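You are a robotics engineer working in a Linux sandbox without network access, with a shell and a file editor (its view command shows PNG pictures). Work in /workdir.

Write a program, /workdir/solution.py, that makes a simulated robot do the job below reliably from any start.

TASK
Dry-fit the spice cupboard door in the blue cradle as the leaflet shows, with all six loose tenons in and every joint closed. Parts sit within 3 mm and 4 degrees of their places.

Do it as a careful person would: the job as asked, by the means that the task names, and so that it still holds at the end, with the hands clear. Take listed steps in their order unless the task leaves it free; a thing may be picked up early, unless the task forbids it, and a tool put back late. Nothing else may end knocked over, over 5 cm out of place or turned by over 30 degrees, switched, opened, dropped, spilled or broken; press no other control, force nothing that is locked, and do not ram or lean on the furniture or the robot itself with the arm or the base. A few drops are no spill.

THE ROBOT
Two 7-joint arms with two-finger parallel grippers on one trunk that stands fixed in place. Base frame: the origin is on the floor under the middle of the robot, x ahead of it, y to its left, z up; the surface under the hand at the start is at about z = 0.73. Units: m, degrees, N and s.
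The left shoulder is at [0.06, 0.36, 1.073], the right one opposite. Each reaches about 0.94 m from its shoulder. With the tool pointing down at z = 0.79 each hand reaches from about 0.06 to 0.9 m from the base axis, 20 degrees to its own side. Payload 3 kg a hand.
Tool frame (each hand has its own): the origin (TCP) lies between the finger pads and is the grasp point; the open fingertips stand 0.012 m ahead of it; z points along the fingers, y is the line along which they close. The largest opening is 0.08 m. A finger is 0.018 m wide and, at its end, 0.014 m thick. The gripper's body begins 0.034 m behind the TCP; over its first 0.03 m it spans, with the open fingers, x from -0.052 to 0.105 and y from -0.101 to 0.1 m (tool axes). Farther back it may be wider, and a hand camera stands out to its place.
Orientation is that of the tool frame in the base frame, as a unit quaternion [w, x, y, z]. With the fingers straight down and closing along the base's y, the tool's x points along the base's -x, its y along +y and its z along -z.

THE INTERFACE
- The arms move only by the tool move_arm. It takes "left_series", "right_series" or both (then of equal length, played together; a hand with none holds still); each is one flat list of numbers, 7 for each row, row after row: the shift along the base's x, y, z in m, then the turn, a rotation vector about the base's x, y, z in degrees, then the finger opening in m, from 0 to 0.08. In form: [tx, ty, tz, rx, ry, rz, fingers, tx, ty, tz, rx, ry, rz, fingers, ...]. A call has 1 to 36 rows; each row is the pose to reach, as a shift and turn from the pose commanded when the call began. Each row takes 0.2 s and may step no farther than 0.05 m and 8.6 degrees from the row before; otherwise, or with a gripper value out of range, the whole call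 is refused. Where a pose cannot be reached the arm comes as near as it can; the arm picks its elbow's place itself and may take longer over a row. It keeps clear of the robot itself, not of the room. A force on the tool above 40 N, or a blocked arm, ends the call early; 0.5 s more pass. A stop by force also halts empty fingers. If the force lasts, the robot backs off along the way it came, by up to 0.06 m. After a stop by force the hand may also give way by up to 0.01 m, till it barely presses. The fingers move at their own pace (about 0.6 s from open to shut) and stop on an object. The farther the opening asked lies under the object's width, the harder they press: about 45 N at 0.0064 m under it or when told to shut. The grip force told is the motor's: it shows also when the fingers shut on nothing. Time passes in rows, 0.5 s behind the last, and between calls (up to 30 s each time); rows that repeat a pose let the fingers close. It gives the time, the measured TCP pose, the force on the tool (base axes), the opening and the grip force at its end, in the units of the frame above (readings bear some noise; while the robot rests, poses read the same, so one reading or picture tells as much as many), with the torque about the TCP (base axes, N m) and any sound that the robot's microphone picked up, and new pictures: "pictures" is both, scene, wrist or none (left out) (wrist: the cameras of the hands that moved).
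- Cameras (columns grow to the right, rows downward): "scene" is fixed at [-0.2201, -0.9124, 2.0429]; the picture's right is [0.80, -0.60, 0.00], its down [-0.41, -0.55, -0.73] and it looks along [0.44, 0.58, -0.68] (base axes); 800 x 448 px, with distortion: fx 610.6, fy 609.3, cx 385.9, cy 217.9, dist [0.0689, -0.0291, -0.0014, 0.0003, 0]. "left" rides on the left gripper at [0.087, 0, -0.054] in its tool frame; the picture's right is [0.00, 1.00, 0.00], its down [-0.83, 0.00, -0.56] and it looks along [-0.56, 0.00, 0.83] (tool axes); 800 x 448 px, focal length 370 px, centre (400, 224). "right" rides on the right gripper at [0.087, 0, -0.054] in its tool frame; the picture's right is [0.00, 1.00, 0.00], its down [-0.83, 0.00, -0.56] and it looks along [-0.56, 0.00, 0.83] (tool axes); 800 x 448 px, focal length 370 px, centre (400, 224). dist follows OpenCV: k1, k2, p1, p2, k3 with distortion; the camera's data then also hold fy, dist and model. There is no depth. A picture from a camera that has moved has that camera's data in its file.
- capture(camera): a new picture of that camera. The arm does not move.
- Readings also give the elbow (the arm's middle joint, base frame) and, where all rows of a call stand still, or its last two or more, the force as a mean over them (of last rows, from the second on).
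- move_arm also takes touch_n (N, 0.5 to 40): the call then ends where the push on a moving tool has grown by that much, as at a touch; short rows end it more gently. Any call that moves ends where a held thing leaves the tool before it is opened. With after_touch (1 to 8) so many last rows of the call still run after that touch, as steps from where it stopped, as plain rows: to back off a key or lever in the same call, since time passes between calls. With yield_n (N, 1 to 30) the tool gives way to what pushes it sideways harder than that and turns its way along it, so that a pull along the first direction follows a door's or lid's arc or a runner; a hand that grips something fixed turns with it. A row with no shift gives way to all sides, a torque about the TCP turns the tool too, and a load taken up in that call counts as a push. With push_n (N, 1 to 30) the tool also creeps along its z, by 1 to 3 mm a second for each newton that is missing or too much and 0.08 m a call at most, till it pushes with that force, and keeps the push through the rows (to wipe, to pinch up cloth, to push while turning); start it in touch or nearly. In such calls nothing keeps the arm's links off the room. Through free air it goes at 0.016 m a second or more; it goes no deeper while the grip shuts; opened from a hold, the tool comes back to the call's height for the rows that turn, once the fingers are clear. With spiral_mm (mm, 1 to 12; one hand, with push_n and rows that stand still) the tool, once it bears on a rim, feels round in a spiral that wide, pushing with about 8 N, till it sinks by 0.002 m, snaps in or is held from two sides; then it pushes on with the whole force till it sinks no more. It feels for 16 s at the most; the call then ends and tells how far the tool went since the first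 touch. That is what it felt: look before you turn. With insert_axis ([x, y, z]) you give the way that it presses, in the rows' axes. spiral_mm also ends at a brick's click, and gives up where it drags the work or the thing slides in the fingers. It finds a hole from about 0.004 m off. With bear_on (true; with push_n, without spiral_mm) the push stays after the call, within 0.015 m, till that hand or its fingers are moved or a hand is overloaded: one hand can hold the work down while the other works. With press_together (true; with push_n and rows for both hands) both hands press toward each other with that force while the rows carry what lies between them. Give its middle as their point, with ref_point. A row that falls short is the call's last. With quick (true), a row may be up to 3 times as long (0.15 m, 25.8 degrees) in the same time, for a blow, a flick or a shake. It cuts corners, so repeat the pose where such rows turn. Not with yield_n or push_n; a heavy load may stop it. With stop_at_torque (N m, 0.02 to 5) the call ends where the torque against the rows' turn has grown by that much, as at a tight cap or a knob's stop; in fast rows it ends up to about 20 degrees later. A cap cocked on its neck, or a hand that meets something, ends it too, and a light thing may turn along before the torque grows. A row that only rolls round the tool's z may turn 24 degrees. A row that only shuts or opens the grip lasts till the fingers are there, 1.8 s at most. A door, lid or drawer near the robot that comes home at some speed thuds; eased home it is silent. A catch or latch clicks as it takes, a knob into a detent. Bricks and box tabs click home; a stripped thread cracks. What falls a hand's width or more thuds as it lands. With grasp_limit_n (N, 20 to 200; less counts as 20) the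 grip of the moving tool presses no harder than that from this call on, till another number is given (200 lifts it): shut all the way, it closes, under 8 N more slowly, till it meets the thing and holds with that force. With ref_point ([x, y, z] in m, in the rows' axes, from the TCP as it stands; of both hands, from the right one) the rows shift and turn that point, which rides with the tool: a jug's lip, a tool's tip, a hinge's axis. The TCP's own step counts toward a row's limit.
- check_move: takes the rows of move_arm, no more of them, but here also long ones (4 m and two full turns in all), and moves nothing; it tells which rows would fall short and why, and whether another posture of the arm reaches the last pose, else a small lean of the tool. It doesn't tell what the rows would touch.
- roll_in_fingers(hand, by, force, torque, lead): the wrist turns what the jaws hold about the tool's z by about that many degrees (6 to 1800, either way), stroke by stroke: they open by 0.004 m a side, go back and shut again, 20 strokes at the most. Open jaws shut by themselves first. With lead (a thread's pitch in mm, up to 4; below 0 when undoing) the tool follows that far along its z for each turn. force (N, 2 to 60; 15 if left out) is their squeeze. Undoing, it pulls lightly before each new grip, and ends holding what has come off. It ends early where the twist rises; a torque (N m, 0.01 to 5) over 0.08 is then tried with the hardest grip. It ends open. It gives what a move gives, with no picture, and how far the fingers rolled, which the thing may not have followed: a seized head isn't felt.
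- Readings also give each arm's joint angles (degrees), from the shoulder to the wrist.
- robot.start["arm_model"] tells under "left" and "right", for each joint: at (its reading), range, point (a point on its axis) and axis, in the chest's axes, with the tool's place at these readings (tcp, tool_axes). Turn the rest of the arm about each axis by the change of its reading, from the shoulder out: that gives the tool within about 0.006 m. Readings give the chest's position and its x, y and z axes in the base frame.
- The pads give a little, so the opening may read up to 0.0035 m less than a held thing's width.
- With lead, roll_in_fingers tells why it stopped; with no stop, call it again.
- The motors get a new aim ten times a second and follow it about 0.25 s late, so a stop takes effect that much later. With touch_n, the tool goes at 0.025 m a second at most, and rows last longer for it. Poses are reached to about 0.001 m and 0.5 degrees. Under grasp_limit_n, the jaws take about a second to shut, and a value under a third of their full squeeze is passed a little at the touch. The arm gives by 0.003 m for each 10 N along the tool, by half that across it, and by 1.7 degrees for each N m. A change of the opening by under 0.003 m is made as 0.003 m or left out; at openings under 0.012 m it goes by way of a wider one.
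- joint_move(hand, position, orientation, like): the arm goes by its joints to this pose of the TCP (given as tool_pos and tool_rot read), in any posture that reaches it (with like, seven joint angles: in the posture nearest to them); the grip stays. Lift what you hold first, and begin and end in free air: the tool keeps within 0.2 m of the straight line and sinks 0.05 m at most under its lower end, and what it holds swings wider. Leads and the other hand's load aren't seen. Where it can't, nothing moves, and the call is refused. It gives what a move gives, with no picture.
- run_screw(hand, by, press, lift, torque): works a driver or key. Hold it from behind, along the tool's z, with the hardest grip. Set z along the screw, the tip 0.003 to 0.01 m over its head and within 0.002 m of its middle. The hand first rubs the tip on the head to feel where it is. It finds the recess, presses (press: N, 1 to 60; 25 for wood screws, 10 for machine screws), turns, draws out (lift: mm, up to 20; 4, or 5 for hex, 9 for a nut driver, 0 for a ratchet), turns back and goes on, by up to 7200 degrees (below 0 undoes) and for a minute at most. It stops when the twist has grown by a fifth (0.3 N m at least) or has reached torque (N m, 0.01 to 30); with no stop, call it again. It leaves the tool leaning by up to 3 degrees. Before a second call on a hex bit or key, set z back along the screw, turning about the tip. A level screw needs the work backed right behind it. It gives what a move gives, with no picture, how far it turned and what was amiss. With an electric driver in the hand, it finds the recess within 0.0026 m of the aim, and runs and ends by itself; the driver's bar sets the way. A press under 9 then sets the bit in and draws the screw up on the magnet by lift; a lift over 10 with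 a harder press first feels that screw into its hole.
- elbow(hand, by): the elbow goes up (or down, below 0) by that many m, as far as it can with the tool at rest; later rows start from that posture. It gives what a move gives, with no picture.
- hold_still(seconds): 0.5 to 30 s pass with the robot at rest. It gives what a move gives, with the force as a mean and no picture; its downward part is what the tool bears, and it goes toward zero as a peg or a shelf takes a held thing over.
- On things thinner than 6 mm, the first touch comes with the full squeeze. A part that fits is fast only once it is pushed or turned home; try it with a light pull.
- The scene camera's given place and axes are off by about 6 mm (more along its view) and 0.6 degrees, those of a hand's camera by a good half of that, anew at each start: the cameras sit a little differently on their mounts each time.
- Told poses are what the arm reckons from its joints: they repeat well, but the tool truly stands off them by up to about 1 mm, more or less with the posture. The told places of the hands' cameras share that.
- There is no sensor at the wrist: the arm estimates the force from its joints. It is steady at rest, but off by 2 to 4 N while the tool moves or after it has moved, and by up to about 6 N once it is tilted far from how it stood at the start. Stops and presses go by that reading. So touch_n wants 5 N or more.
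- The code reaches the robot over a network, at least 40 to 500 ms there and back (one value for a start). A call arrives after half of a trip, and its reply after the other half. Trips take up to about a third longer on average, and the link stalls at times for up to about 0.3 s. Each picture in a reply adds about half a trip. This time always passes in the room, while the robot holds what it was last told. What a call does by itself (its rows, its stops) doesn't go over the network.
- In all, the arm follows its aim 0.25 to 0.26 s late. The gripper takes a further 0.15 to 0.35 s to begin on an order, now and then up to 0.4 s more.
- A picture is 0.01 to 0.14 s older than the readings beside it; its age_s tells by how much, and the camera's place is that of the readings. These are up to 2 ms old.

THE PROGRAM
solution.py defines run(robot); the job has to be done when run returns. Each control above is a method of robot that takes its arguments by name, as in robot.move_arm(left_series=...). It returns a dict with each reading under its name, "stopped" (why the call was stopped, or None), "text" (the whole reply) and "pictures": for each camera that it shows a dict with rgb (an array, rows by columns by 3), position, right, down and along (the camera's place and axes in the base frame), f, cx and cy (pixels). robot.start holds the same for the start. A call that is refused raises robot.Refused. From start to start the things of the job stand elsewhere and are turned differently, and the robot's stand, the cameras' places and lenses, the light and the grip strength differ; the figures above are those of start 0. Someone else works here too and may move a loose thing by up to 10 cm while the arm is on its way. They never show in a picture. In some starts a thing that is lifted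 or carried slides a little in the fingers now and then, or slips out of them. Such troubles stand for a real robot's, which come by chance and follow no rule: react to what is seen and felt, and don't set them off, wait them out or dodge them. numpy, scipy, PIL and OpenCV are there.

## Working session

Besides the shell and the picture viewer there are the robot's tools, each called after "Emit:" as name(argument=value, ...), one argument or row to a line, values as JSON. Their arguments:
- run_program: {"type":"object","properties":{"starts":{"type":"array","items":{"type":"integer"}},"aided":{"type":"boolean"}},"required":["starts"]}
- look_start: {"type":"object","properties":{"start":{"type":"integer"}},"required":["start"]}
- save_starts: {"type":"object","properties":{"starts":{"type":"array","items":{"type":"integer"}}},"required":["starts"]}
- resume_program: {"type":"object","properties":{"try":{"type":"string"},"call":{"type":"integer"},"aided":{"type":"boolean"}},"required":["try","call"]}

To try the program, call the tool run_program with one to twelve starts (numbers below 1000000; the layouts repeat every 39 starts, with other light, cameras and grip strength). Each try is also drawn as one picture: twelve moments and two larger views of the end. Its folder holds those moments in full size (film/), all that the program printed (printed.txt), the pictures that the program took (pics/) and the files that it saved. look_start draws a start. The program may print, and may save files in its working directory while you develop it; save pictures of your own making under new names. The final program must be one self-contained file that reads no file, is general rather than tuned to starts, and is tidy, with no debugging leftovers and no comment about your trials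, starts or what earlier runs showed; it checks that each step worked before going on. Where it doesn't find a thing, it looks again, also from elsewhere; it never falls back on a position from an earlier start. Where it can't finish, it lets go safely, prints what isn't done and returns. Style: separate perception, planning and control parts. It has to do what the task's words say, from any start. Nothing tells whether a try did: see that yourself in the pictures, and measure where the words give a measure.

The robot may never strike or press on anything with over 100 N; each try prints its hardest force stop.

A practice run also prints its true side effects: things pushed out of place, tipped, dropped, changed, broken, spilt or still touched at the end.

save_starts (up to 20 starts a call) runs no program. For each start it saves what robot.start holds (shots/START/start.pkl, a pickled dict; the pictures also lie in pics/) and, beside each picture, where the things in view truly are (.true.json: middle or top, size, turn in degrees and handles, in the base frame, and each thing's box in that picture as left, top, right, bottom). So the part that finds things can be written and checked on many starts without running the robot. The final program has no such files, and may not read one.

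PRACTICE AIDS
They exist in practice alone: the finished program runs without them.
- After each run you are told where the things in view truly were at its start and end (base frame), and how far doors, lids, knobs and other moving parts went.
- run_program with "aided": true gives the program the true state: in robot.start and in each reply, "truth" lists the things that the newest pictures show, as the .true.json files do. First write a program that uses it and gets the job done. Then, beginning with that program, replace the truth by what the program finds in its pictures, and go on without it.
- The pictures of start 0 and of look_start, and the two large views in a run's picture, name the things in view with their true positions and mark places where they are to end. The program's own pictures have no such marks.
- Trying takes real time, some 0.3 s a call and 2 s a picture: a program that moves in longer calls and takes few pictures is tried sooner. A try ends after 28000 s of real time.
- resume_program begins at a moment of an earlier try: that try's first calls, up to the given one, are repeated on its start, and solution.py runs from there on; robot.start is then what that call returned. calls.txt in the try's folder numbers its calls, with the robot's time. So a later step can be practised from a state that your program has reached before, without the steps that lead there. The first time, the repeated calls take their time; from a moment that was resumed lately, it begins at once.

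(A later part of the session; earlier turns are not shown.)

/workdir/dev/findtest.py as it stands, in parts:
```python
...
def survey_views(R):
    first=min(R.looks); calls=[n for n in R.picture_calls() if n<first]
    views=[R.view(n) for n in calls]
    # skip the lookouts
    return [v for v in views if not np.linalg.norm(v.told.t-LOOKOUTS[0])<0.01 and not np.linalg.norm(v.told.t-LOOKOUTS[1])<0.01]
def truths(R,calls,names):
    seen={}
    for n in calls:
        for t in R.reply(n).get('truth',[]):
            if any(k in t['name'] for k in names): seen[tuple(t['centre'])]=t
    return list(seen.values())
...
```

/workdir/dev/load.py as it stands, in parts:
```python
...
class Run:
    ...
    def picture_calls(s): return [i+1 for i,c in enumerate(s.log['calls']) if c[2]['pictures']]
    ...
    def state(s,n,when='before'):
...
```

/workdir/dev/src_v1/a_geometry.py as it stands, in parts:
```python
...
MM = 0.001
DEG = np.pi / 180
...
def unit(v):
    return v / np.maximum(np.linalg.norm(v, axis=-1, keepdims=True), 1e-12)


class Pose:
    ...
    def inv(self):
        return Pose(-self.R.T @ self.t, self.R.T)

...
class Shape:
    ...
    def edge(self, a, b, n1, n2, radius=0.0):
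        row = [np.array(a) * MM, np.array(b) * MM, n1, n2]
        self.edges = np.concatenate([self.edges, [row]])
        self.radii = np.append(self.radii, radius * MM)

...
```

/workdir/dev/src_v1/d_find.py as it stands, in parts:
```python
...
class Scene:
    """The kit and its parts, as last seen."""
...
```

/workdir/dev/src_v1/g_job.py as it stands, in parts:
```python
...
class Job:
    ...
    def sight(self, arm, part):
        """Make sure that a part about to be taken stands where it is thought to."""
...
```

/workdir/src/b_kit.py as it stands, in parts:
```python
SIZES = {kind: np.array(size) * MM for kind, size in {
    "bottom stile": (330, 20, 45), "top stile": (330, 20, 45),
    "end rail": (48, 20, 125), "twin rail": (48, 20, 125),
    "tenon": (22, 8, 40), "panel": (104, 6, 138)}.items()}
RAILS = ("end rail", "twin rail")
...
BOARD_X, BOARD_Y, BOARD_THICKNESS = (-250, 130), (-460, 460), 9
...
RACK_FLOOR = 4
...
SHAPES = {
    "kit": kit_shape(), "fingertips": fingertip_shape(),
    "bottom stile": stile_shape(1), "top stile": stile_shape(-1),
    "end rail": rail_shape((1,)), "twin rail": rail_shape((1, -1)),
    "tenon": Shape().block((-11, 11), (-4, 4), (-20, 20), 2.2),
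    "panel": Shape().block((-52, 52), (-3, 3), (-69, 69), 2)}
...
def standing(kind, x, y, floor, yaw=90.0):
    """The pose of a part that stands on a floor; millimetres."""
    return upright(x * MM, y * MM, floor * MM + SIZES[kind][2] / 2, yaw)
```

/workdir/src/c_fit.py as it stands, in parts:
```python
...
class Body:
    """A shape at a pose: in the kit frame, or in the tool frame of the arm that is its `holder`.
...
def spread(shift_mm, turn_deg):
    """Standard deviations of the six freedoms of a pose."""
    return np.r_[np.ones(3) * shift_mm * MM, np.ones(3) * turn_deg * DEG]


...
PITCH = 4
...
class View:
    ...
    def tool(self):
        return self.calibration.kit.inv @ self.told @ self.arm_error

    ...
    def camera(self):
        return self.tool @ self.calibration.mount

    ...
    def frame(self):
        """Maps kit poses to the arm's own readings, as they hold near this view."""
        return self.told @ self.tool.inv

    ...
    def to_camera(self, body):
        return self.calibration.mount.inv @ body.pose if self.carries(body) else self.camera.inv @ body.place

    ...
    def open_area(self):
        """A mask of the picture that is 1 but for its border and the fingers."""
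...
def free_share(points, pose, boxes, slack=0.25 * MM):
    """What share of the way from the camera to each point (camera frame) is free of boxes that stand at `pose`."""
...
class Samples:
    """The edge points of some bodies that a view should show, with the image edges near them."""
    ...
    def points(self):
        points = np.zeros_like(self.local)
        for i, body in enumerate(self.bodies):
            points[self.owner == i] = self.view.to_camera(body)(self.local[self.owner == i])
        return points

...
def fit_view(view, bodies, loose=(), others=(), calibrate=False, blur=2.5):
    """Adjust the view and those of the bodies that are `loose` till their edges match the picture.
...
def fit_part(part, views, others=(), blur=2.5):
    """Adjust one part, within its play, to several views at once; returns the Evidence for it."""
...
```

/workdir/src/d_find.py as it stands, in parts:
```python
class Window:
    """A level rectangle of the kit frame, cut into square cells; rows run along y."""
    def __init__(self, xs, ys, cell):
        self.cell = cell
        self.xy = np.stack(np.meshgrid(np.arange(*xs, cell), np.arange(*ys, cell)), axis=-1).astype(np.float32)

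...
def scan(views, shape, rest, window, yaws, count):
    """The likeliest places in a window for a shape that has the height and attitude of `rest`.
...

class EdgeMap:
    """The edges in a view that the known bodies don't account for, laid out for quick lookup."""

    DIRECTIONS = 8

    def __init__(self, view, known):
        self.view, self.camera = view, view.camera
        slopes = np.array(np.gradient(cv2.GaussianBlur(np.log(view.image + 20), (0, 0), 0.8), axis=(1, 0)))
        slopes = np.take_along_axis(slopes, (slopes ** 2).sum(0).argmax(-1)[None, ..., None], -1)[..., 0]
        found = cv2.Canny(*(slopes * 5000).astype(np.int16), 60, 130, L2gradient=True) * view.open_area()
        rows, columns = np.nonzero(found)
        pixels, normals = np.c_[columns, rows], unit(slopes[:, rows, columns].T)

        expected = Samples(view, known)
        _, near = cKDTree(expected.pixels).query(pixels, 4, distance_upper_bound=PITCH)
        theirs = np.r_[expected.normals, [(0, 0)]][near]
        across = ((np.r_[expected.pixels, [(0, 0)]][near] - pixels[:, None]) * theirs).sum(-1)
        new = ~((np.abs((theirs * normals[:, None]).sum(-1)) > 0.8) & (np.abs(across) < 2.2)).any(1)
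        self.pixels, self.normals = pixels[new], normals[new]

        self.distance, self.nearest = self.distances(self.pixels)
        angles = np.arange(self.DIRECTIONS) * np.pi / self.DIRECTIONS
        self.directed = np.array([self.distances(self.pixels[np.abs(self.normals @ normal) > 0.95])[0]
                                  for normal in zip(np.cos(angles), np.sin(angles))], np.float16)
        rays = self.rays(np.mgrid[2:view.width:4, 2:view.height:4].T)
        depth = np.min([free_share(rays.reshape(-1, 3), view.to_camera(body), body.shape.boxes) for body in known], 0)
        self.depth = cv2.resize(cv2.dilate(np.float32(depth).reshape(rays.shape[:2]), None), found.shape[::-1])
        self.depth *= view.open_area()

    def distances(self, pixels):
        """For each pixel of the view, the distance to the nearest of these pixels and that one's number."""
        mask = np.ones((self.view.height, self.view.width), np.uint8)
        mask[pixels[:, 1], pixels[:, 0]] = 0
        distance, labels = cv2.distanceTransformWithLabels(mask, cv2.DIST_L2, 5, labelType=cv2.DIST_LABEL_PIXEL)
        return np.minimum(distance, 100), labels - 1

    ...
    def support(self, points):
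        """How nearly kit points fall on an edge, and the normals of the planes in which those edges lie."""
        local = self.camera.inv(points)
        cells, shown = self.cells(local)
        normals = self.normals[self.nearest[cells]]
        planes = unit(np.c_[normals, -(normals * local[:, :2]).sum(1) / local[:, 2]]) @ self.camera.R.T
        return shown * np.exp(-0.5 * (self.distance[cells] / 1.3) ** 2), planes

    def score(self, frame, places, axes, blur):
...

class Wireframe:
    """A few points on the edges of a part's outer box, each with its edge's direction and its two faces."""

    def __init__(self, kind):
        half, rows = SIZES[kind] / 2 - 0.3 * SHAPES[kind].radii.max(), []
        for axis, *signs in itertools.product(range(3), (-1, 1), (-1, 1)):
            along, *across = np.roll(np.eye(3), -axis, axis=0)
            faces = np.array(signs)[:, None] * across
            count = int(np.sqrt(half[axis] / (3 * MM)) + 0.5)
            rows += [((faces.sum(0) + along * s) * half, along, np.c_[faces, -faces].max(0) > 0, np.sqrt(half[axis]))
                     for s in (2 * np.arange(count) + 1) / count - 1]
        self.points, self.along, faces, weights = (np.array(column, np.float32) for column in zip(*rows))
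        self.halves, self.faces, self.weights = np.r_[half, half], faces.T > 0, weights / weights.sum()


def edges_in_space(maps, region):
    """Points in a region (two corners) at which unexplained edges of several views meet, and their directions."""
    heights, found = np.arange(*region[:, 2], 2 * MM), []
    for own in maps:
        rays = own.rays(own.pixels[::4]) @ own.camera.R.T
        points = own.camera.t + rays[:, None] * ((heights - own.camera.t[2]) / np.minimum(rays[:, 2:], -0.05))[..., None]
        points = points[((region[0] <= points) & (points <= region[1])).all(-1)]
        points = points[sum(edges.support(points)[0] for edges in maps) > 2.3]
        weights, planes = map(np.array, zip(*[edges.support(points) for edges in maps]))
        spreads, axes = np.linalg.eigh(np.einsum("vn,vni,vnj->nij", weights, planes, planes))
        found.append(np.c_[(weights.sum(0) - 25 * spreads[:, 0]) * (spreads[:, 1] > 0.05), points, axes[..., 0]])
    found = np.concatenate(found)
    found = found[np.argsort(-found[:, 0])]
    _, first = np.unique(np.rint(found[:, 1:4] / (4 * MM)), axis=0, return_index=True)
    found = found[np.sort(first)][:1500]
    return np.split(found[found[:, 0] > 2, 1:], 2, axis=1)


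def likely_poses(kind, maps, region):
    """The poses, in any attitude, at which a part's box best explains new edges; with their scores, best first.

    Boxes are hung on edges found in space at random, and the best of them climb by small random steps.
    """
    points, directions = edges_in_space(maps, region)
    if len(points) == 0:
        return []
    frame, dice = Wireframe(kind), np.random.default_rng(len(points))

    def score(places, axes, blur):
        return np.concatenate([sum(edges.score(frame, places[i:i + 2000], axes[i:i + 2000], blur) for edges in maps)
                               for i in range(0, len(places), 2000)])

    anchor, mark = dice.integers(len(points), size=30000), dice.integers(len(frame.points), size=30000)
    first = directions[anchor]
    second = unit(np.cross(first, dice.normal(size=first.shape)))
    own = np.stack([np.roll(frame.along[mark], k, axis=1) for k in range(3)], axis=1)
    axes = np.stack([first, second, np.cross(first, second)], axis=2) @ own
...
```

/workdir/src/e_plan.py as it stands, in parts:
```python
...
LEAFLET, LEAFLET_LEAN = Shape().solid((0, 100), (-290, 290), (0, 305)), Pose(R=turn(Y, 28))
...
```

View /workdir/v/a.png

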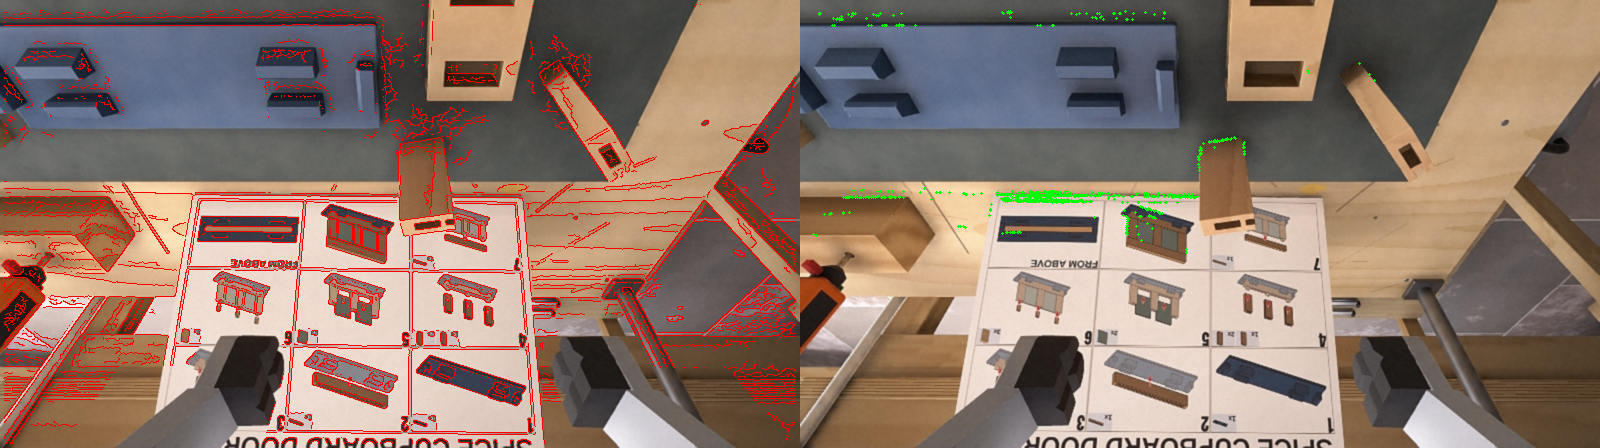

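```bash
cd /workdir && python3 - <<'EOF'
p='src/d_find.py'; s=open(p).read()
old=s[s.index("    def __init__(self, view, known):"):s.index("        expected = Samples(view, known)")]
new='''    def __init__(self, view, known, busy):
        """`busy` are bodies whose printed or unmodelled looks are to be ignored."""
        self.view, self.camera = view, view.camera
        free = self.depth_image(known)
        self.depth = cv2.dilate(free, np.ones((9, 9))) * view.open_area() * (self.depth_image(busy) >= free)
        tones = np.log(view.image + 30)
        slopes = np.array(np.gradient(cv2.GaussianBlur(tones, (0, 0), 0.7) - cv2.GaussianBlur(tones, (0, 0), 4), axis=(1, 0)))
        slopes = np.take_along_axis(slopes, (slopes ** 2).sum(0).argmax(-1)[None, ..., None], -1)[..., 0]
        found = cv2.Canny(*(slopes * 5000).astype(np.int16), 60, 130, L2gradient=True) * self.depth
        rows, columns = np.nonzero(found)
        pixels, normals = np.c_[columns, rows], unit(slopes[:, rows, columns].T)

'''
s=s.replace(old,new)
old=s[s.index("        rays = self.rays(np.mgrid"):s.index("    def distances(self")]
new='''
    def depth_image(self, bodies):
        """The depth at which each pixel meets one of these bodies, up to a metre."""
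        view = self.view
        rays = self.rays(np.mgrid[2:view.width:4, 2:view.height:4].T)
        depth = np.min([free_share(rays.reshape(-1, 3), view.to_camera(body), body.shape.boxes) for body in bodies], 0)
        return cv2.resize(np.float32(depth).reshape(rays.shape[:2]), (view.width, view.height), None, 0, 0, cv2.INTER_NEAREST)

'''
s=s.replace(old,new)
open(p,'w').write(s)
EOF
cat > /tmp/a.py <<'EOF'
__name__='x'
exec(open('/workdir/dev/findtest.py').read())
SHAPES['leaflet']=LEAFLET
ims=[]
for name,n,last in (('014_start111',7,None),('014_start116',107,99),('014_start118',185,178),('013_start104',195,190)):
    R=Run(name); n=min(R.picture_calls(),key=lambda c:abs(c-n)); v=R.view(n)
    sc=Scene() if last is None else R.state(max(c for c in R.looks if c<=last),'after')[1]
    fit_view(v,[sc.kit],(),sc.parts)
    m=EdgeMap(v,[sc.kit]+sc.parts,[Body('leaflet',sc.leaflet@LEAFLET_LEAN)])
    im=np.clip(v.image[...,::-1],0,255).astype('u1'); im[m.pixels[:,1],m.pixels[:,0]]=(0,0,255); ims.append(im); print(len(m.pixels))
cv2.imwrite('/workdir/v/a.png',np.vstack([np.hstack(ims[:2]),np.hstack(ims[2:])]))
EOF
python3 /tmp/a.py
```

```text
17130
16964
24852
22291
```

View /workdir/v/a.png

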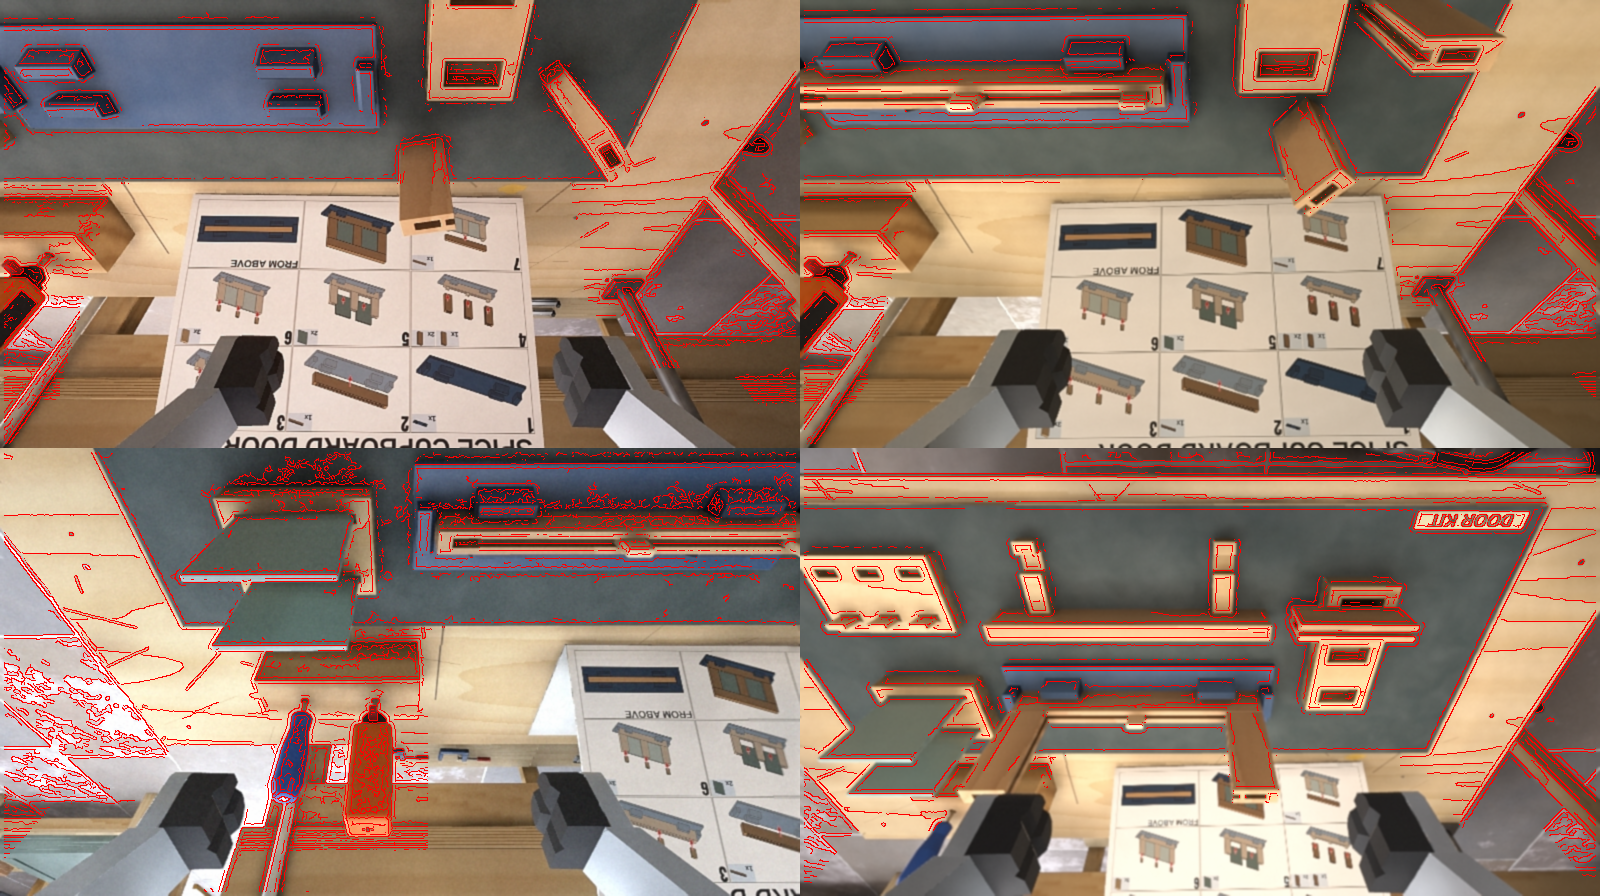

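```bash
cd /workdir && python3 - <<'EOF'
p='src/d_find.py'; s=open(p).read()
old=s[s.index("        tones = np.log(view.image + 30)"):s.index("        expected = Samples(view, known)")]
new='''        pixels, normals = sharp_edges(view.image, self.depth)

'''
s=s.replace(old,new)
s=s.replace('''class EdgeMap:''','''def sharp_edges(image, mask):
    """The pixels, in reading order, and normals of an image's edges; shading and faint grain are left out."""
    slopes = np.array(np.gradient(cv2.GaussianBlur(np.sqrt(image + 20), (0, 0), 0.8), axis=(1, 0)))
    slopes = np.take_along_axis(slopes, (slopes ** 2).sum(0).argmax(-1)[None, ..., None], -1)[..., 0]
    steepness = np.hypot(*slopes)
    crest = steepness - cv2.morphologyEx(steepness, cv2.MORPH_OPEN, np.ones((7, 7)))
    scaled = slopes * crest / (steepness + 1e-6) * 1000
    rows, columns = np.nonzero(cv2.Canny(*scaled.astype(np.int16), 90, 180, L2gradient=True) * mask)
    return np.c_[columns, rows], unit(slopes[:, rows, columns].T)


class EdgeMap:''')
open(p,'w').write(s)
EOF
python3 /tmp/a.py
```

```text
7378
5713
10133
8269
```

View /workdir/v/a.png

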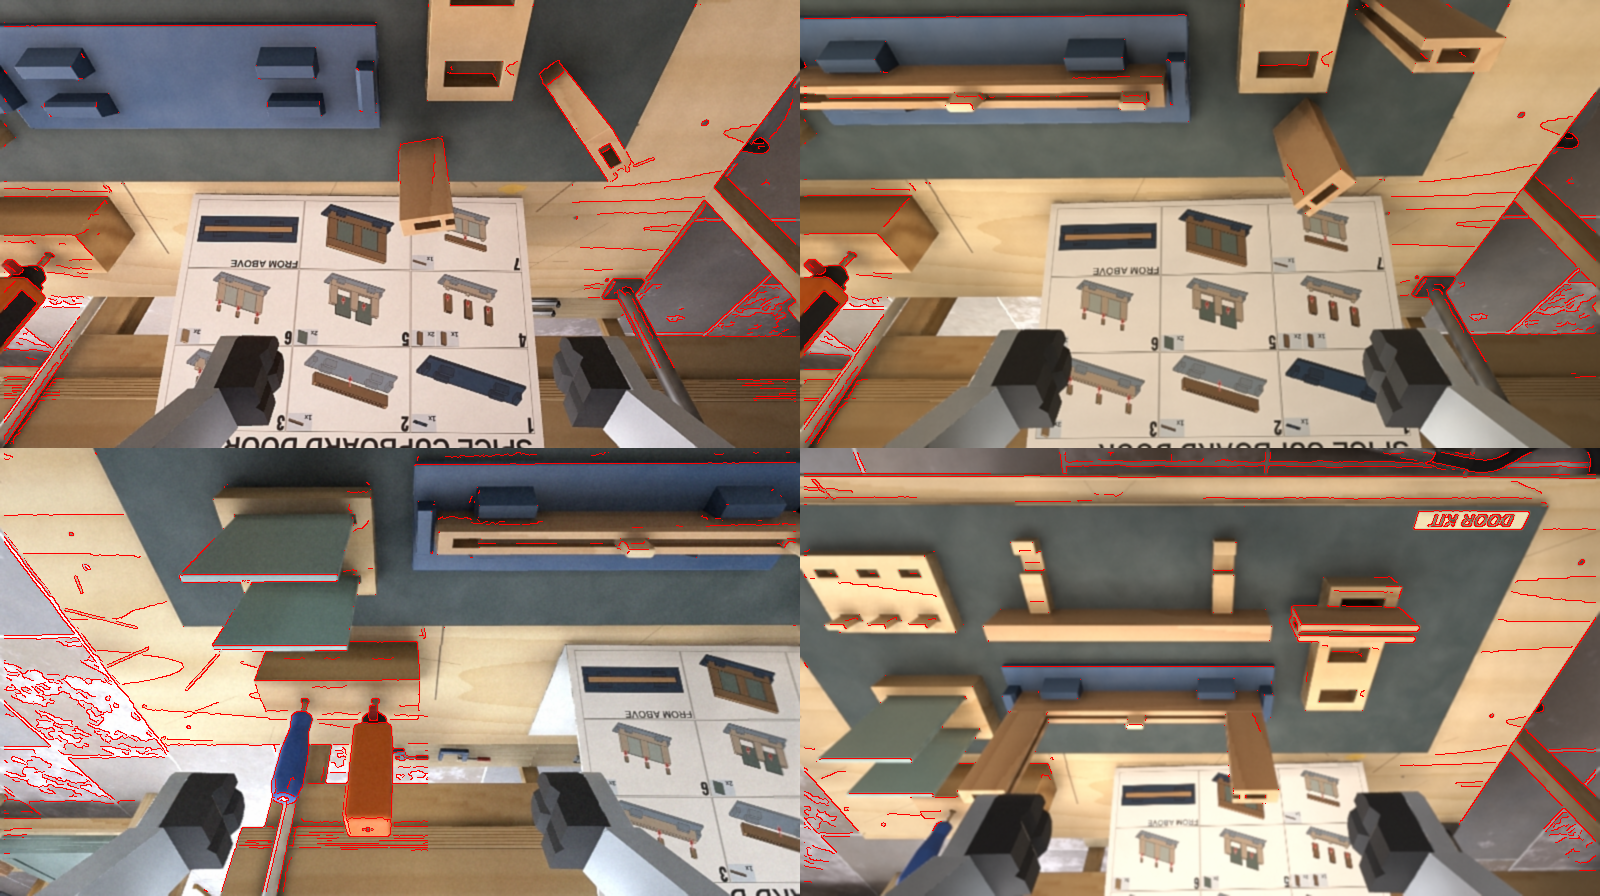

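```bash
cd /workdir && python3 - <<'EOF'
p='src/d_find.py'; s=open(p).read()
s=s.replace('''        """How nearly kit points fall on an edge, and the normals of the planes in which those edges lie."""
        local = self.camera.inv(points)
        cells, shown = self.cells(local)
        normals = self.normals[self.nearest[cells]]
        planes = unit(np.c_[normals, -(normals * local[:, :2]).sum(1) / local[:, 2]]) @ self.camera.R.T
        return shown * np.exp(-0.5 * (self.distance[cells] / 1.3) ** 2), planes
''','''        """How nearly kit points fall on an edge (0 to 1), and which of them are in sight at all."""
        cells, shown = self.cells(self.camera.inv(points))
        return shown * self.nearness[cells], shown

    def planes(self, points):
        """For kit points, the normals of the planes through the camera and the nearest edge."""
        local = self.camera.inv(points)
        normals = np.r_[self.normals, [(0, 0)]][self.nearest[self.cells(local)[0]]]
        return unit(np.c_[normals, -(normals * local[:, :2]).sum(1) / local[:, 2]]) @ self.camera.R.T
''')
s=s.replace('''        self.distance, self.nearest = self.distances(self.pixels)
''','''        distance, self.nearest = self.distances(self.pixels)
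        self.nearness = np.exp(-0.5 * (distance / 1.3) ** 2)
''')
old=s[s.index("        points = points[sum(edges.support"):s.index("    found = np.concatenate(found)")]
new='''        points = points[sum(edges.support(points)[0] for edges in maps) > 2]
        weights, shown = map(np.array, zip(*[edges.support(points) for edges in maps]))
        planes = np.array([edges.planes(points) for edges in maps])
        spreads, axes = np.linalg.eigh(np.einsum("vn,vni,vnj->nij", weights, planes, planes))
        merit = (weights.sum(0) - 25 * spreads[:, 0]) / (shown.sum(0) + 3) * (spreads[:, 1] > 0.05)
        found.append(np.c_[merit, points, axes[..., 0]])
'''
s=s.replace(old,new)
s=s.replace("found[np.sort(first)][:1500]","found[np.sort(first)][:1000]").replace("found[:, 0] > 2, 1:]","found[:, 0] > 0.2, 1:]")
s+='''

def standing_places(kind, views, region, count):
    """The likeliest poses of a part that stands on the board, on the table or in its rack."""
    length = SIZES[kind][0]
    window = Window(*region.T[:2], 1 * MM if length < 0.1 else 2 * MM)
    yaws = np.arange(0, 180, 4 * window.cell / length / DEG)
    peaks = []
    for floor in (0, -BOARD_THICKNESS) + (RACK_FLOOR,) * (kind not in RAILS):
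        for score, pose in scan(views, SHAPES[kind], standing(kind, 0, 0, floor, 0), window, yaws, count):
            inset = min(np.ptp(span) / 2 - abs(at / MM - np.mean(span)) for at, span in zip(pose.t, (BOARD_X, BOARD_Y)))
            if inset < 0 if floor < 0 else inset > -10:
                peaks.append((score, pose))
    return [pose for _, pose in sorted(peaks, key=lambda peak: -peak[0])[:count]]
'''
open(p,'w').write(s)
EOF
cat > /tmp/a.py <<'EOF'
__name__='x'
exec(open('/workdir/dev/findtest.py').read())
SHAPES['leaflet']=LEAFLET
import io
for name,last,a,b,kind,around in (('014_start116',99,103,126,'tenon',(-94,-244)),('014_start118',90,94,119,'tenon',(-115,-107)),('014_start118',176,180,206,'tenon',(-43,-188)),('013_start104',190,192,215,'twin rail',(-80,250)),('014_start112',395,398,423,'top stile',(-120,-41)),('014_start110',90,93,116,'tenon',(-180,-340))):
    R=Run(name); sc=R.state(max(c for c in R.looks if c<=last),'after')[1]
    f=R.state(max(c for c in R.looks if c<=last),'after'); sc=f[1]
    gone=min([p for p in f[2] if p.kind==kind],key=lambda p:np.linalg.norm(p.pose.t[:2]-f[0].tool.t[:2])); sc.parts.remove(gone)
    views=[R.view(n) for n in R.picture_calls() if a<=n<=b]
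    for v in views: fit_view(v,[sc.kit],(),sc.parts)
    t0=time.time(); maps=[EdgeMap(v,[sc.kit]+sc.parts,[Body('leaflet',sc.leaflet@LEAFLET_LEAN)]) for v in views]; t1=time.time()
    print('##',name,len(views),[(np.round((np.array(t['centre'])-R.origin)*1000).tolist(),t['yaw'],t['tilt']) for t in truths(R,[v.call for v in views],[kind.split()[-1]]) if min([np.linalg.norm(np.array(t['centre'])-R.origin-p.pose.t) for p in sc.parts])>0.006])
    for region in (np.array([(*(np.array(around)*MM-0.2),-0.008),(*(np.array(around)*MM+0.2),0.24)]),np.array([(-0.38,-0.56,-0.008),(0.2,0.56,0.24)])):
        t2=time.time(); poses=likely_poses(kind,maps,region); t3=time.time()
        for s,p in poses[:3]:
            b_=Body(kind,p,spread(1.5,2)); fit_part(b_,views,[sc.kit]+sc.parts,4); e=fit_part(b_,views,[sc.kit]+sc.parts)
            print('  %.2f'%s,p.t*1000,round(p.yaw),round(p.lean),'->',b_.pose.t*1000,round(b_.pose.yaw),round(b_.pose.lean),e.points,'%.2f'%e.share)
        print('  %.1f %.1f'%(t1-t0,t3-t2))
EOF
python3 /tmp/a.py
```

```text
## 014_start116 11 [([-136.0, -317.0, 30.0], 179.0, 90)]
  1.39 [-265.64 -221.17   -1.59] -2 91 -> [-265.61 -214.96   -3.31] 0 90 170 0.72
  1.33 [-265.55 -211.64   -0.87] 0 90 -> [-265.57 -206.     -3.26] 1 91 170 0.70
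  1.32 [-265.99 -232.04   -1.68] 176 92 -> [-266.   -225.54   -3.51] -179 89 163 0.71
  1.9 2.2
  1.38 [-235.24  392.09   -0.31] 2 91 -> [-239.19  390.57   -2.2 ] 3 92 5 1.00
  1.37 [-265.89 -224.24   -2.53] 3 92 -> [-265.7  -216.82   -3.3 ] 2 92 169 0.71
  1.28 [-233.99  378.24    1.88] -175 86 -> [-237.49  379.75   -2.85] -167 78 14 1.00
  1.9 4.3
## 014_start118 12 [([-137.0, -150.0, 20.0], -90.0, 0)]
  1.66 [-266.68 -333.15   -2.1 ] 177 91 -> [-265.78 -330.7    -2.42] 178 90 160 0.76
  1.59 [-137.78 -149.34   21.33] 88 3 -> [-137.32 -149.91   20.58] 91 1 127 0.91
  1.57 [-268.43 -341.35   -5.51] -161 99 -> [-267.03 -343.99   -4.54] -156 101 152 0.74
  2.1 3.2
  1.75 [-266.81 -343.15   -2.28] 171 87 -> [-265.9  -345.94   -2.49] 173 87 156 0.78
  1.67 [-265.95 -339.63   -1.79] -159 100 -> [-267.01 -343.23   -4.5 ] -160 99 151 0.80
  1.58 [-266.08 -330.69   -0.92] -3 91 -> [-265.73 -330.25   -2.24] -1 90 162 0.75
  2.1 5.9
## 014_start118 12 [([-137.0, -150.0, 20.0], -90.0, 0), ([-80.0, -229.0, 20.0], -90.0, 1)]
  2.74 [ -80.67 -228.9    20.84] 90 178 -> [ -80.29 -229.73   20.47] 90 179 153 0.96
  2.0 2.7
  2.71 [ -80.51 -229.42   21.83] 91 2 -> [ -80.29 -229.74   20.47] 90 1 153 0.96
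  1.70 [-268.9  -340.     -6.64] 9 85 -> [-268.85 -343.45   -8.08] 11 85 158 0.68
  1.66 [-268.76 -330.31   -7.61] 166 94 -> [-269.76 -327.18  -11.09] 171 92 160 0.69
  2.0 5.8
## 013_start104 11 [([-136.0, 251.0, 56.0], -10.0, 90)]
  1.55 [-136.79  251.62   56.23] -68 90 -> [-136.63  251.38   56.36] -69 90 876 0.92
  1.12 [-235.46  382.57  -23.75] 2 90 -> [-232.75  382.24  -22.92] 178 90 533 0.69
  1.7 2.7
  1.54 [-136.81  251.09   55.84] -38 90 -> [-136.63  251.41   56.36] -68 90 876 0.93
  1.13 [-235.9   380.82  -24.52] -154 91 -> [-233.01  382.33  -22.9 ] -1 90 538 0.70
  1.03 [-231.44  380.5   -22.93] 177 90 -> [-232.74  382.33  -22.82] 180 90 549 0.70
  1.7 3.2
## 014_start112 12 [([-147.0, -2.0, 28.0], -92.0, 90)]
  3.23 [-146.88   -1.41   28.59] 88 90 -> [-146.89   -2.     28.55] 88 91 1250 0.94
  1.9 4.7
  3.22 [-146.88   -1.84   28.89] 88 90 -> [-146.83   -2.     28.55] 88 90 1174 0.97
  1.9 6.6
## 014_start110 11 [([-179.0, -340.0, 24.0], -90.0, 0)]
  1.25 [-266.54 -270.36   -0.71] 5 87 -> [-266.19 -263.78   -2.55] 2 89 141 0.56
  1.24 [-266.99 -331.66   -4.74] 173 92 -> [-269.6  -327.62  -11.01] 175 91 133 0.78
  1.21 [-265.91 -316.15   -5.03] 8 95 -> [-265.89 -304.36   -3.33] 2 91 145 0.63
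  1.7 1.9
  1.77 [-234.79  340.16   -0.07] 179 96 -> [-236.81  340.73    1.3 ] -179 89 105 0.87
  1.71 [-234.05  341.09   -0.08] -178 94 -> [-236.7   340.33    0.7 ] 179 90 91 0.80
  1.61 [-234.67  358.97   -0.46] -1 85 -> [-234.67  358.97   -0.46] -1 85 0 0.00
  1.7 3.8
```

```bash
cd /workdir && python3 - <<'EOF'
p='src/d_find.py'; s=open(p).read()
a=s.index("class EdgeMap:"); b=s.index("class Wireframe:")
s=s[:a]+'''class EdgeMap:
    """The edges in a view that the `known` bodies don't account for, laid out for quick lookup.

    What lies in front of a `busy` body, one with print on it, is left out.
    """

    DIRECTIONS = 8

    def __init__(self, view, known, busy):
        self.view, self.camera = view, view.camera
        depth = self.depth_image(known)
        usable = view.open_area() * (self.depth_image([busy]) >= depth)
        self.depth = np.float16(cv2.dilate(depth, np.ones((9, 9))) * usable)
        pixels, normals = sharp_edges(view.image, usable)

        expected = Samples(view, known)
        _, near = cKDTree(expected.pixels).query(pixels, 4, distance_upper_bound=PITCH)
        theirs = np.r_[expected.normals, [(0, 0)]][near]
        across = ((np.r_[expected.pixels, [(0, 0)]][near] - pixels[:, None]) * theirs).sum(-1)
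        new = ~((np.abs((theirs * normals[:, None]).sum(-1)) > 0.8) & (np.abs(across) < 2.2)).any(1)
        self.pixels, self.normals = pixels[new], normals[new]

        angles = np.arange(self.DIRECTIONS) * np.pi / self.DIRECTIONS
        self.directed = np.array([self.distance_image(np.abs(self.normals @ normal) > 0.95)
                                  for normal in zip(np.cos(angles), np.sin(angles))])
        self.distance = self.directed.min(0)

    def depth_image(self, bodies):
        """The depth at which each pixel meets one of these bodies, up to a metre."""
        view = self.view
        rays = self.rays(np.mgrid[2:view.width:4, 2:view.height:4].T)
        depth = np.min([free_share(rays.reshape(-1, 3), view.to_camera(body), body.shape.boxes) for body in bodies], 0)
        return np.float32(depth).reshape(rays.shape[:2]).repeat(4, axis=0).repeat(4, axis=1)

    def distance_image(self, chosen):
        """Each pixel's distance from the chosen edge pixels, in quarter pixels."""
        mask = np.ones(self.depth.shape, np.uint8)
        mask[tuple(self.pixels[chosen].T[::-1])] = 0
        return np.uint8(np.minimum(4 * cv2.distanceTransform(mask, cv2.DIST_L2, 5), 255))

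    def rays(self, pixels):
        """Camera-frame points at unit depth."""
        level = (pixels - self.view.centre) / self.view.focal
        return np.concatenate([level, np.ones_like(level[..., :1])], axis=-1)

    def cells(self, points):
        """Rows and columns of camera-frame points, and which of the points are in sight."""
        pixels = np.clip(self.view.pixels(points) + 0.5, 0, (self.view.width - 1, self.view.height - 1)).astype(np.int32)
        cells = pixels[..., 1], pixels[..., 0]
        return cells, (points[..., 2] > 0.03) & (points[..., 2] < self.depth[cells] + 3 * MM)

    def support(self, points):
        """For kit points: how nearly they fall on an edge (0 to 1), and whether they are in sight at all."""
        cells, shown = self.cells(self.camera.inv(points))
        return np.array([shown * np.exp(-0.02 * np.float32(self.distance[cells]) ** 2), shown])

    def planes(self, points):
        """For kit points, the normals of the planes through the camera and the nearest edge."""
        local = self.camera.inv(points)
        _, nearest = cKDTree(self.pixels).query(self.view.pixels(local), distance_upper_bound=5)
        normals = np.r_[self.normals, [(0, 0)]][nearest]
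        return unit(np.c_[normals, -(normals * local[:, :2]).sum(1) / local[:, 2]]) @ self.camera.R.T

    def score(self, frame, places, axes, blur):
        """How well a Wireframe matches at each of many poses, allowing its edges to be `blur` off."""
        places, axes = np.float32(self.camera.inv(places)), np.float32(self.camera.R.T @ axes)
        points = places[:, None] + frame.points @ axes.swapaxes(1, 2)
        cells, shown = self.cells(points)
        eyes = -(places[:, None] @ axes)[:, 0]
        shown &= (np.c_[eyes, -eyes] > frame.halves) @ frame.faces
        planes = np.cross(points, frame.along @ axes.swapaxes(1, 2))
        direction = np.rint(np.arctan2(planes[..., 1], planes[..., 0]) * self.DIRECTIONS / np.pi).astype(int)
        reach = 4 * (1 + blur * self.view.focal / np.maximum(points[..., 2], 0.03))
        match = np.maximum(1 - self.directed[(direction % self.DIRECTIONS, *cells)] / reach, 0)
        return (shown * (match - 0.2)) @ frame.weights


'''+s[b:]
a=s.index("def edges_in_space("); b=s.index("def likely_poses(")
s=s[:a]+'''def edges_in_space(maps, earlier, region):
    """Points in a region (two corners) at which new edges of several views meet, and their directions.

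    What the `earlier` maps show as well isn't new.
    """
    heights, found = np.arange(*region[:, 2], 2 * MM), []
    for own in maps:
        rays = own.rays(own.pixels[::3]) @ own.camera.R.T
        points = own.camera.t + rays[:, None] * ((heights - own.camera.t[2]) / np.minimum(rays[:, 2:], -0.05))[..., None]
        points = points[((region[0] <= points) & (points <= region[1])).all(-1)]
        points = points[sum(edges.support(points)[0] for edges in maps) > 1.8]
        weights, shown = np.stack([edges.support(points) for edges in maps], axis=1)
        planes = np.array([edges.planes(points) for edges in maps])
        spreads, axes = np.linalg.eigh(np.einsum("vn,vni,vnj->nij", weights, planes, planes))
        merit = (weights.sum(0) - 25 * spreads[:, 0]) / (shown.sum(0) + 2) * (spreads[:, 1] > 0.05)
        old, shown = sum((edges.support(points) for edges in earlier), np.zeros((2, len(points))))
        found.append(np.c_[merit - old / (shown + 0.5), points, axes[..., 0]])
    found = np.concatenate(found)
    found = found[np.argsort(-found[:, 0])]
    _, first = np.unique(np.rint(found[:, 1:4] / (4 * MM)), axis=0, return_index=True)
    found = found[np.sort(first)][:600]
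    return np.split(found[found[:, 0] > 0.15, 1:], 2, axis=1)


'''+s[b:]
s=s.replace("def likely_poses(kind, maps, region):","def likely_poses(kind, maps, earlier, region):").replace("edges_in_space(maps, region)\n","edges_in_space(maps, earlier, region)\n")
s=s.replace('''    def score(places, axes, blur):
        return np.concatenate([sum(edges.score(frame, places[i:i + 2000], axes[i:i + 2000], blur) for edges in maps)
                               for i in range(0, len(places), 2000)])
''','''    def score(places, axes, blur):
        lowest = places[:, 2] - np.abs(axes[:, 2]) @ frame.halves[:3]
        on_board = (np.abs(places[:, :2] / MM - np.mean([BOARD_X, BOARD_Y], 1)) < np.ptp([BOARD_X, BOARD_Y], 1) / 2 - 30).all(1)
        sunk = np.maximum(np.where(on_board, 0, -BOARD_THICKNESS * MM) - lowest, 0)
        scores = [sum(edges.score(frame, places[i:i + 2000], axes[i:i + 2000], blur) for edges in maps)
                  for i in range(0, len(places), 2000)]
        return np.concatenate(scores) - 0.1 * (sunk / blur) ** 2
''')
open(p,'w').write(s)
EOF
cat > /tmp/a.py <<'EOF'
__name__='x'
exec(open('/workdir/dev/findtest.py').read())
SHAPES['leaflet']=LEAFLET
import io
for name,last,a,b,kind,around in (('014_start116',99,103,126,'tenon',(-94,-244)),('014_start118',90,94,119,'tenon',(-115,-107)),('014_start110',90,93,116,'tenon',(-180,-340)),('013_start104',190,192,215,'twin rail',(-80,250))):
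    R=Run(name); 
    sc0=R.state(min(R.looks),'before')[1]; old=survey_views(R)
    for v in old: fit_view(v,[sc0.kit],(),sc0.parts)
    busy=Body('leaflet',sc0.leaflet@LEAFLET_LEAN)
    old=[EdgeMap(v,[sc0.kit]+sc0.parts,busy) for v in old]
    f=R.state(max(c for c in R.looks if c<=last),'after'); sc=f[1]
    gone=min([p for p in f[2] if p.kind==kind],key=lambda p:np.linalg.norm(p.pose.t[:2]-f[0].tool.t[:2])); sc.parts.remove(gone)
    views=[R.view(n) for n in R.picture_calls() if a<=n<=b]
    for v in views: fit_view(v,[sc.kit],(),sc.parts)
    t0=time.time(); maps=[EdgeMap(v,[sc.kit]+sc.parts,busy) for v in views]; t1=time.time()
    print('##',name,len(views),[(np.round((np.array(t['centre'])-R.origin)*1000).tolist(),t['yaw'],t['tilt']) for t in truths(R,[v.call for v in views],[kind.split()[-1]]) if min([np.linalg.norm(np.array(t['centre'])-R.origin-p.pose.t) for p in sc.parts])>0.006])
    for region in (np.array([(-0.38,-0.56,-0.008),(0.2,0.56,0.24)]),):
        t2=time.time(); poses=likely_poses(kind,maps,old,region); t3=time.time()
        for s,p in poses[:3]:
            b_=Body(kind,p,spread(1.5,2)); fit_part(b_,views,[sc.kit]+sc.parts,4); e=fit_part(b_,views,[sc.kit]+sc.parts)
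            print('  %.2f'%s,p.t*1000,round(p.yaw),round(p.lean),'->',b_.pose.t*1000,round(b_.pose.yaw),round(b_.pose.lean),e.points,'%.2f'%e.share)
        print('  %.1f %.1f'%(t1-t0,t3-t2))
    if name=='014_start116':
        ims=[]
        for m in maps:
            c=m.view.pixels(m.camera.inv(np.array([[-0.136,-0.317,0.03]])))[0].astype(int)
            if 45<c[0]<755 and 45<c[1]<400:
                im=cv2.resize(np.clip(m.view.image[c[1]-45:c[1]+45,c[0]-45:c[0]+45,::-1],0,255).astype('u1'),None,fx=3,fy=3,interpolation=cv2.INTER_CUBIC)
                for q in m.pixels-c+45: cv2.circle(im,(int(q[0]*3+1),int(q[1]*3+1)),1,(0,0,255),-1)
                ims.append(im)
        cv2.imwrite('/workdir/v/a.png',np.hstack(ims))
EOF
python3 /tmp/a.py
```

```text
## 014_start116 11 [([-136.0, -317.0, 30.0], 179.0, 90)]
  1.58 [-136.68 -317.87   30.84] 42 87 -> [-136.48 -318.23   29.94] 23 89 122 0.89
  1.6 7.5
## 014_start118 12 [([-137.0, -150.0, 20.0], -90.0, 0)]
  1.93 [-137.42 -149.91   21.13] -91 177 -> [-137.32 -149.89   20.61] -89 179 126 0.92
  1.51 [-233.93  392.03    0.91] -179 92 -> [-238.94  391.59   -2.74] -178 93 12 1.00
  1.36 [-233.67  359.04   -0.16] 179 97 -> [-238.48  362.48   -2.04] -180 95 40 0.95
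  1.8 10.3
## 014_start110 11 [([-179.0, -340.0, 24.0], -90.0, 0)]
  1.86 [-234.08  339.76    2.81] 180 98 -> [-236.53  340.66    1.48] 179 93 106 0.82
  1.71 [-234.78  358.24    2.68] 3 91 -> [-237.94  362.53   -2.26] 0 89 44 0.95
  1.58 [-230.97  371.57   10.5 ] -171 88 -> [-231.27  375.06    9.89] -178 90 140 0.78
  1.6 6.8
## 013_start104 11 [([-136.0, 251.0, 56.0], -10.0, 90)]
  1.74 [-136.53  251.39   56.41] -56 90 -> [-136.63  251.38   56.36] -64 90 876 0.92
  1.4 4.4
```

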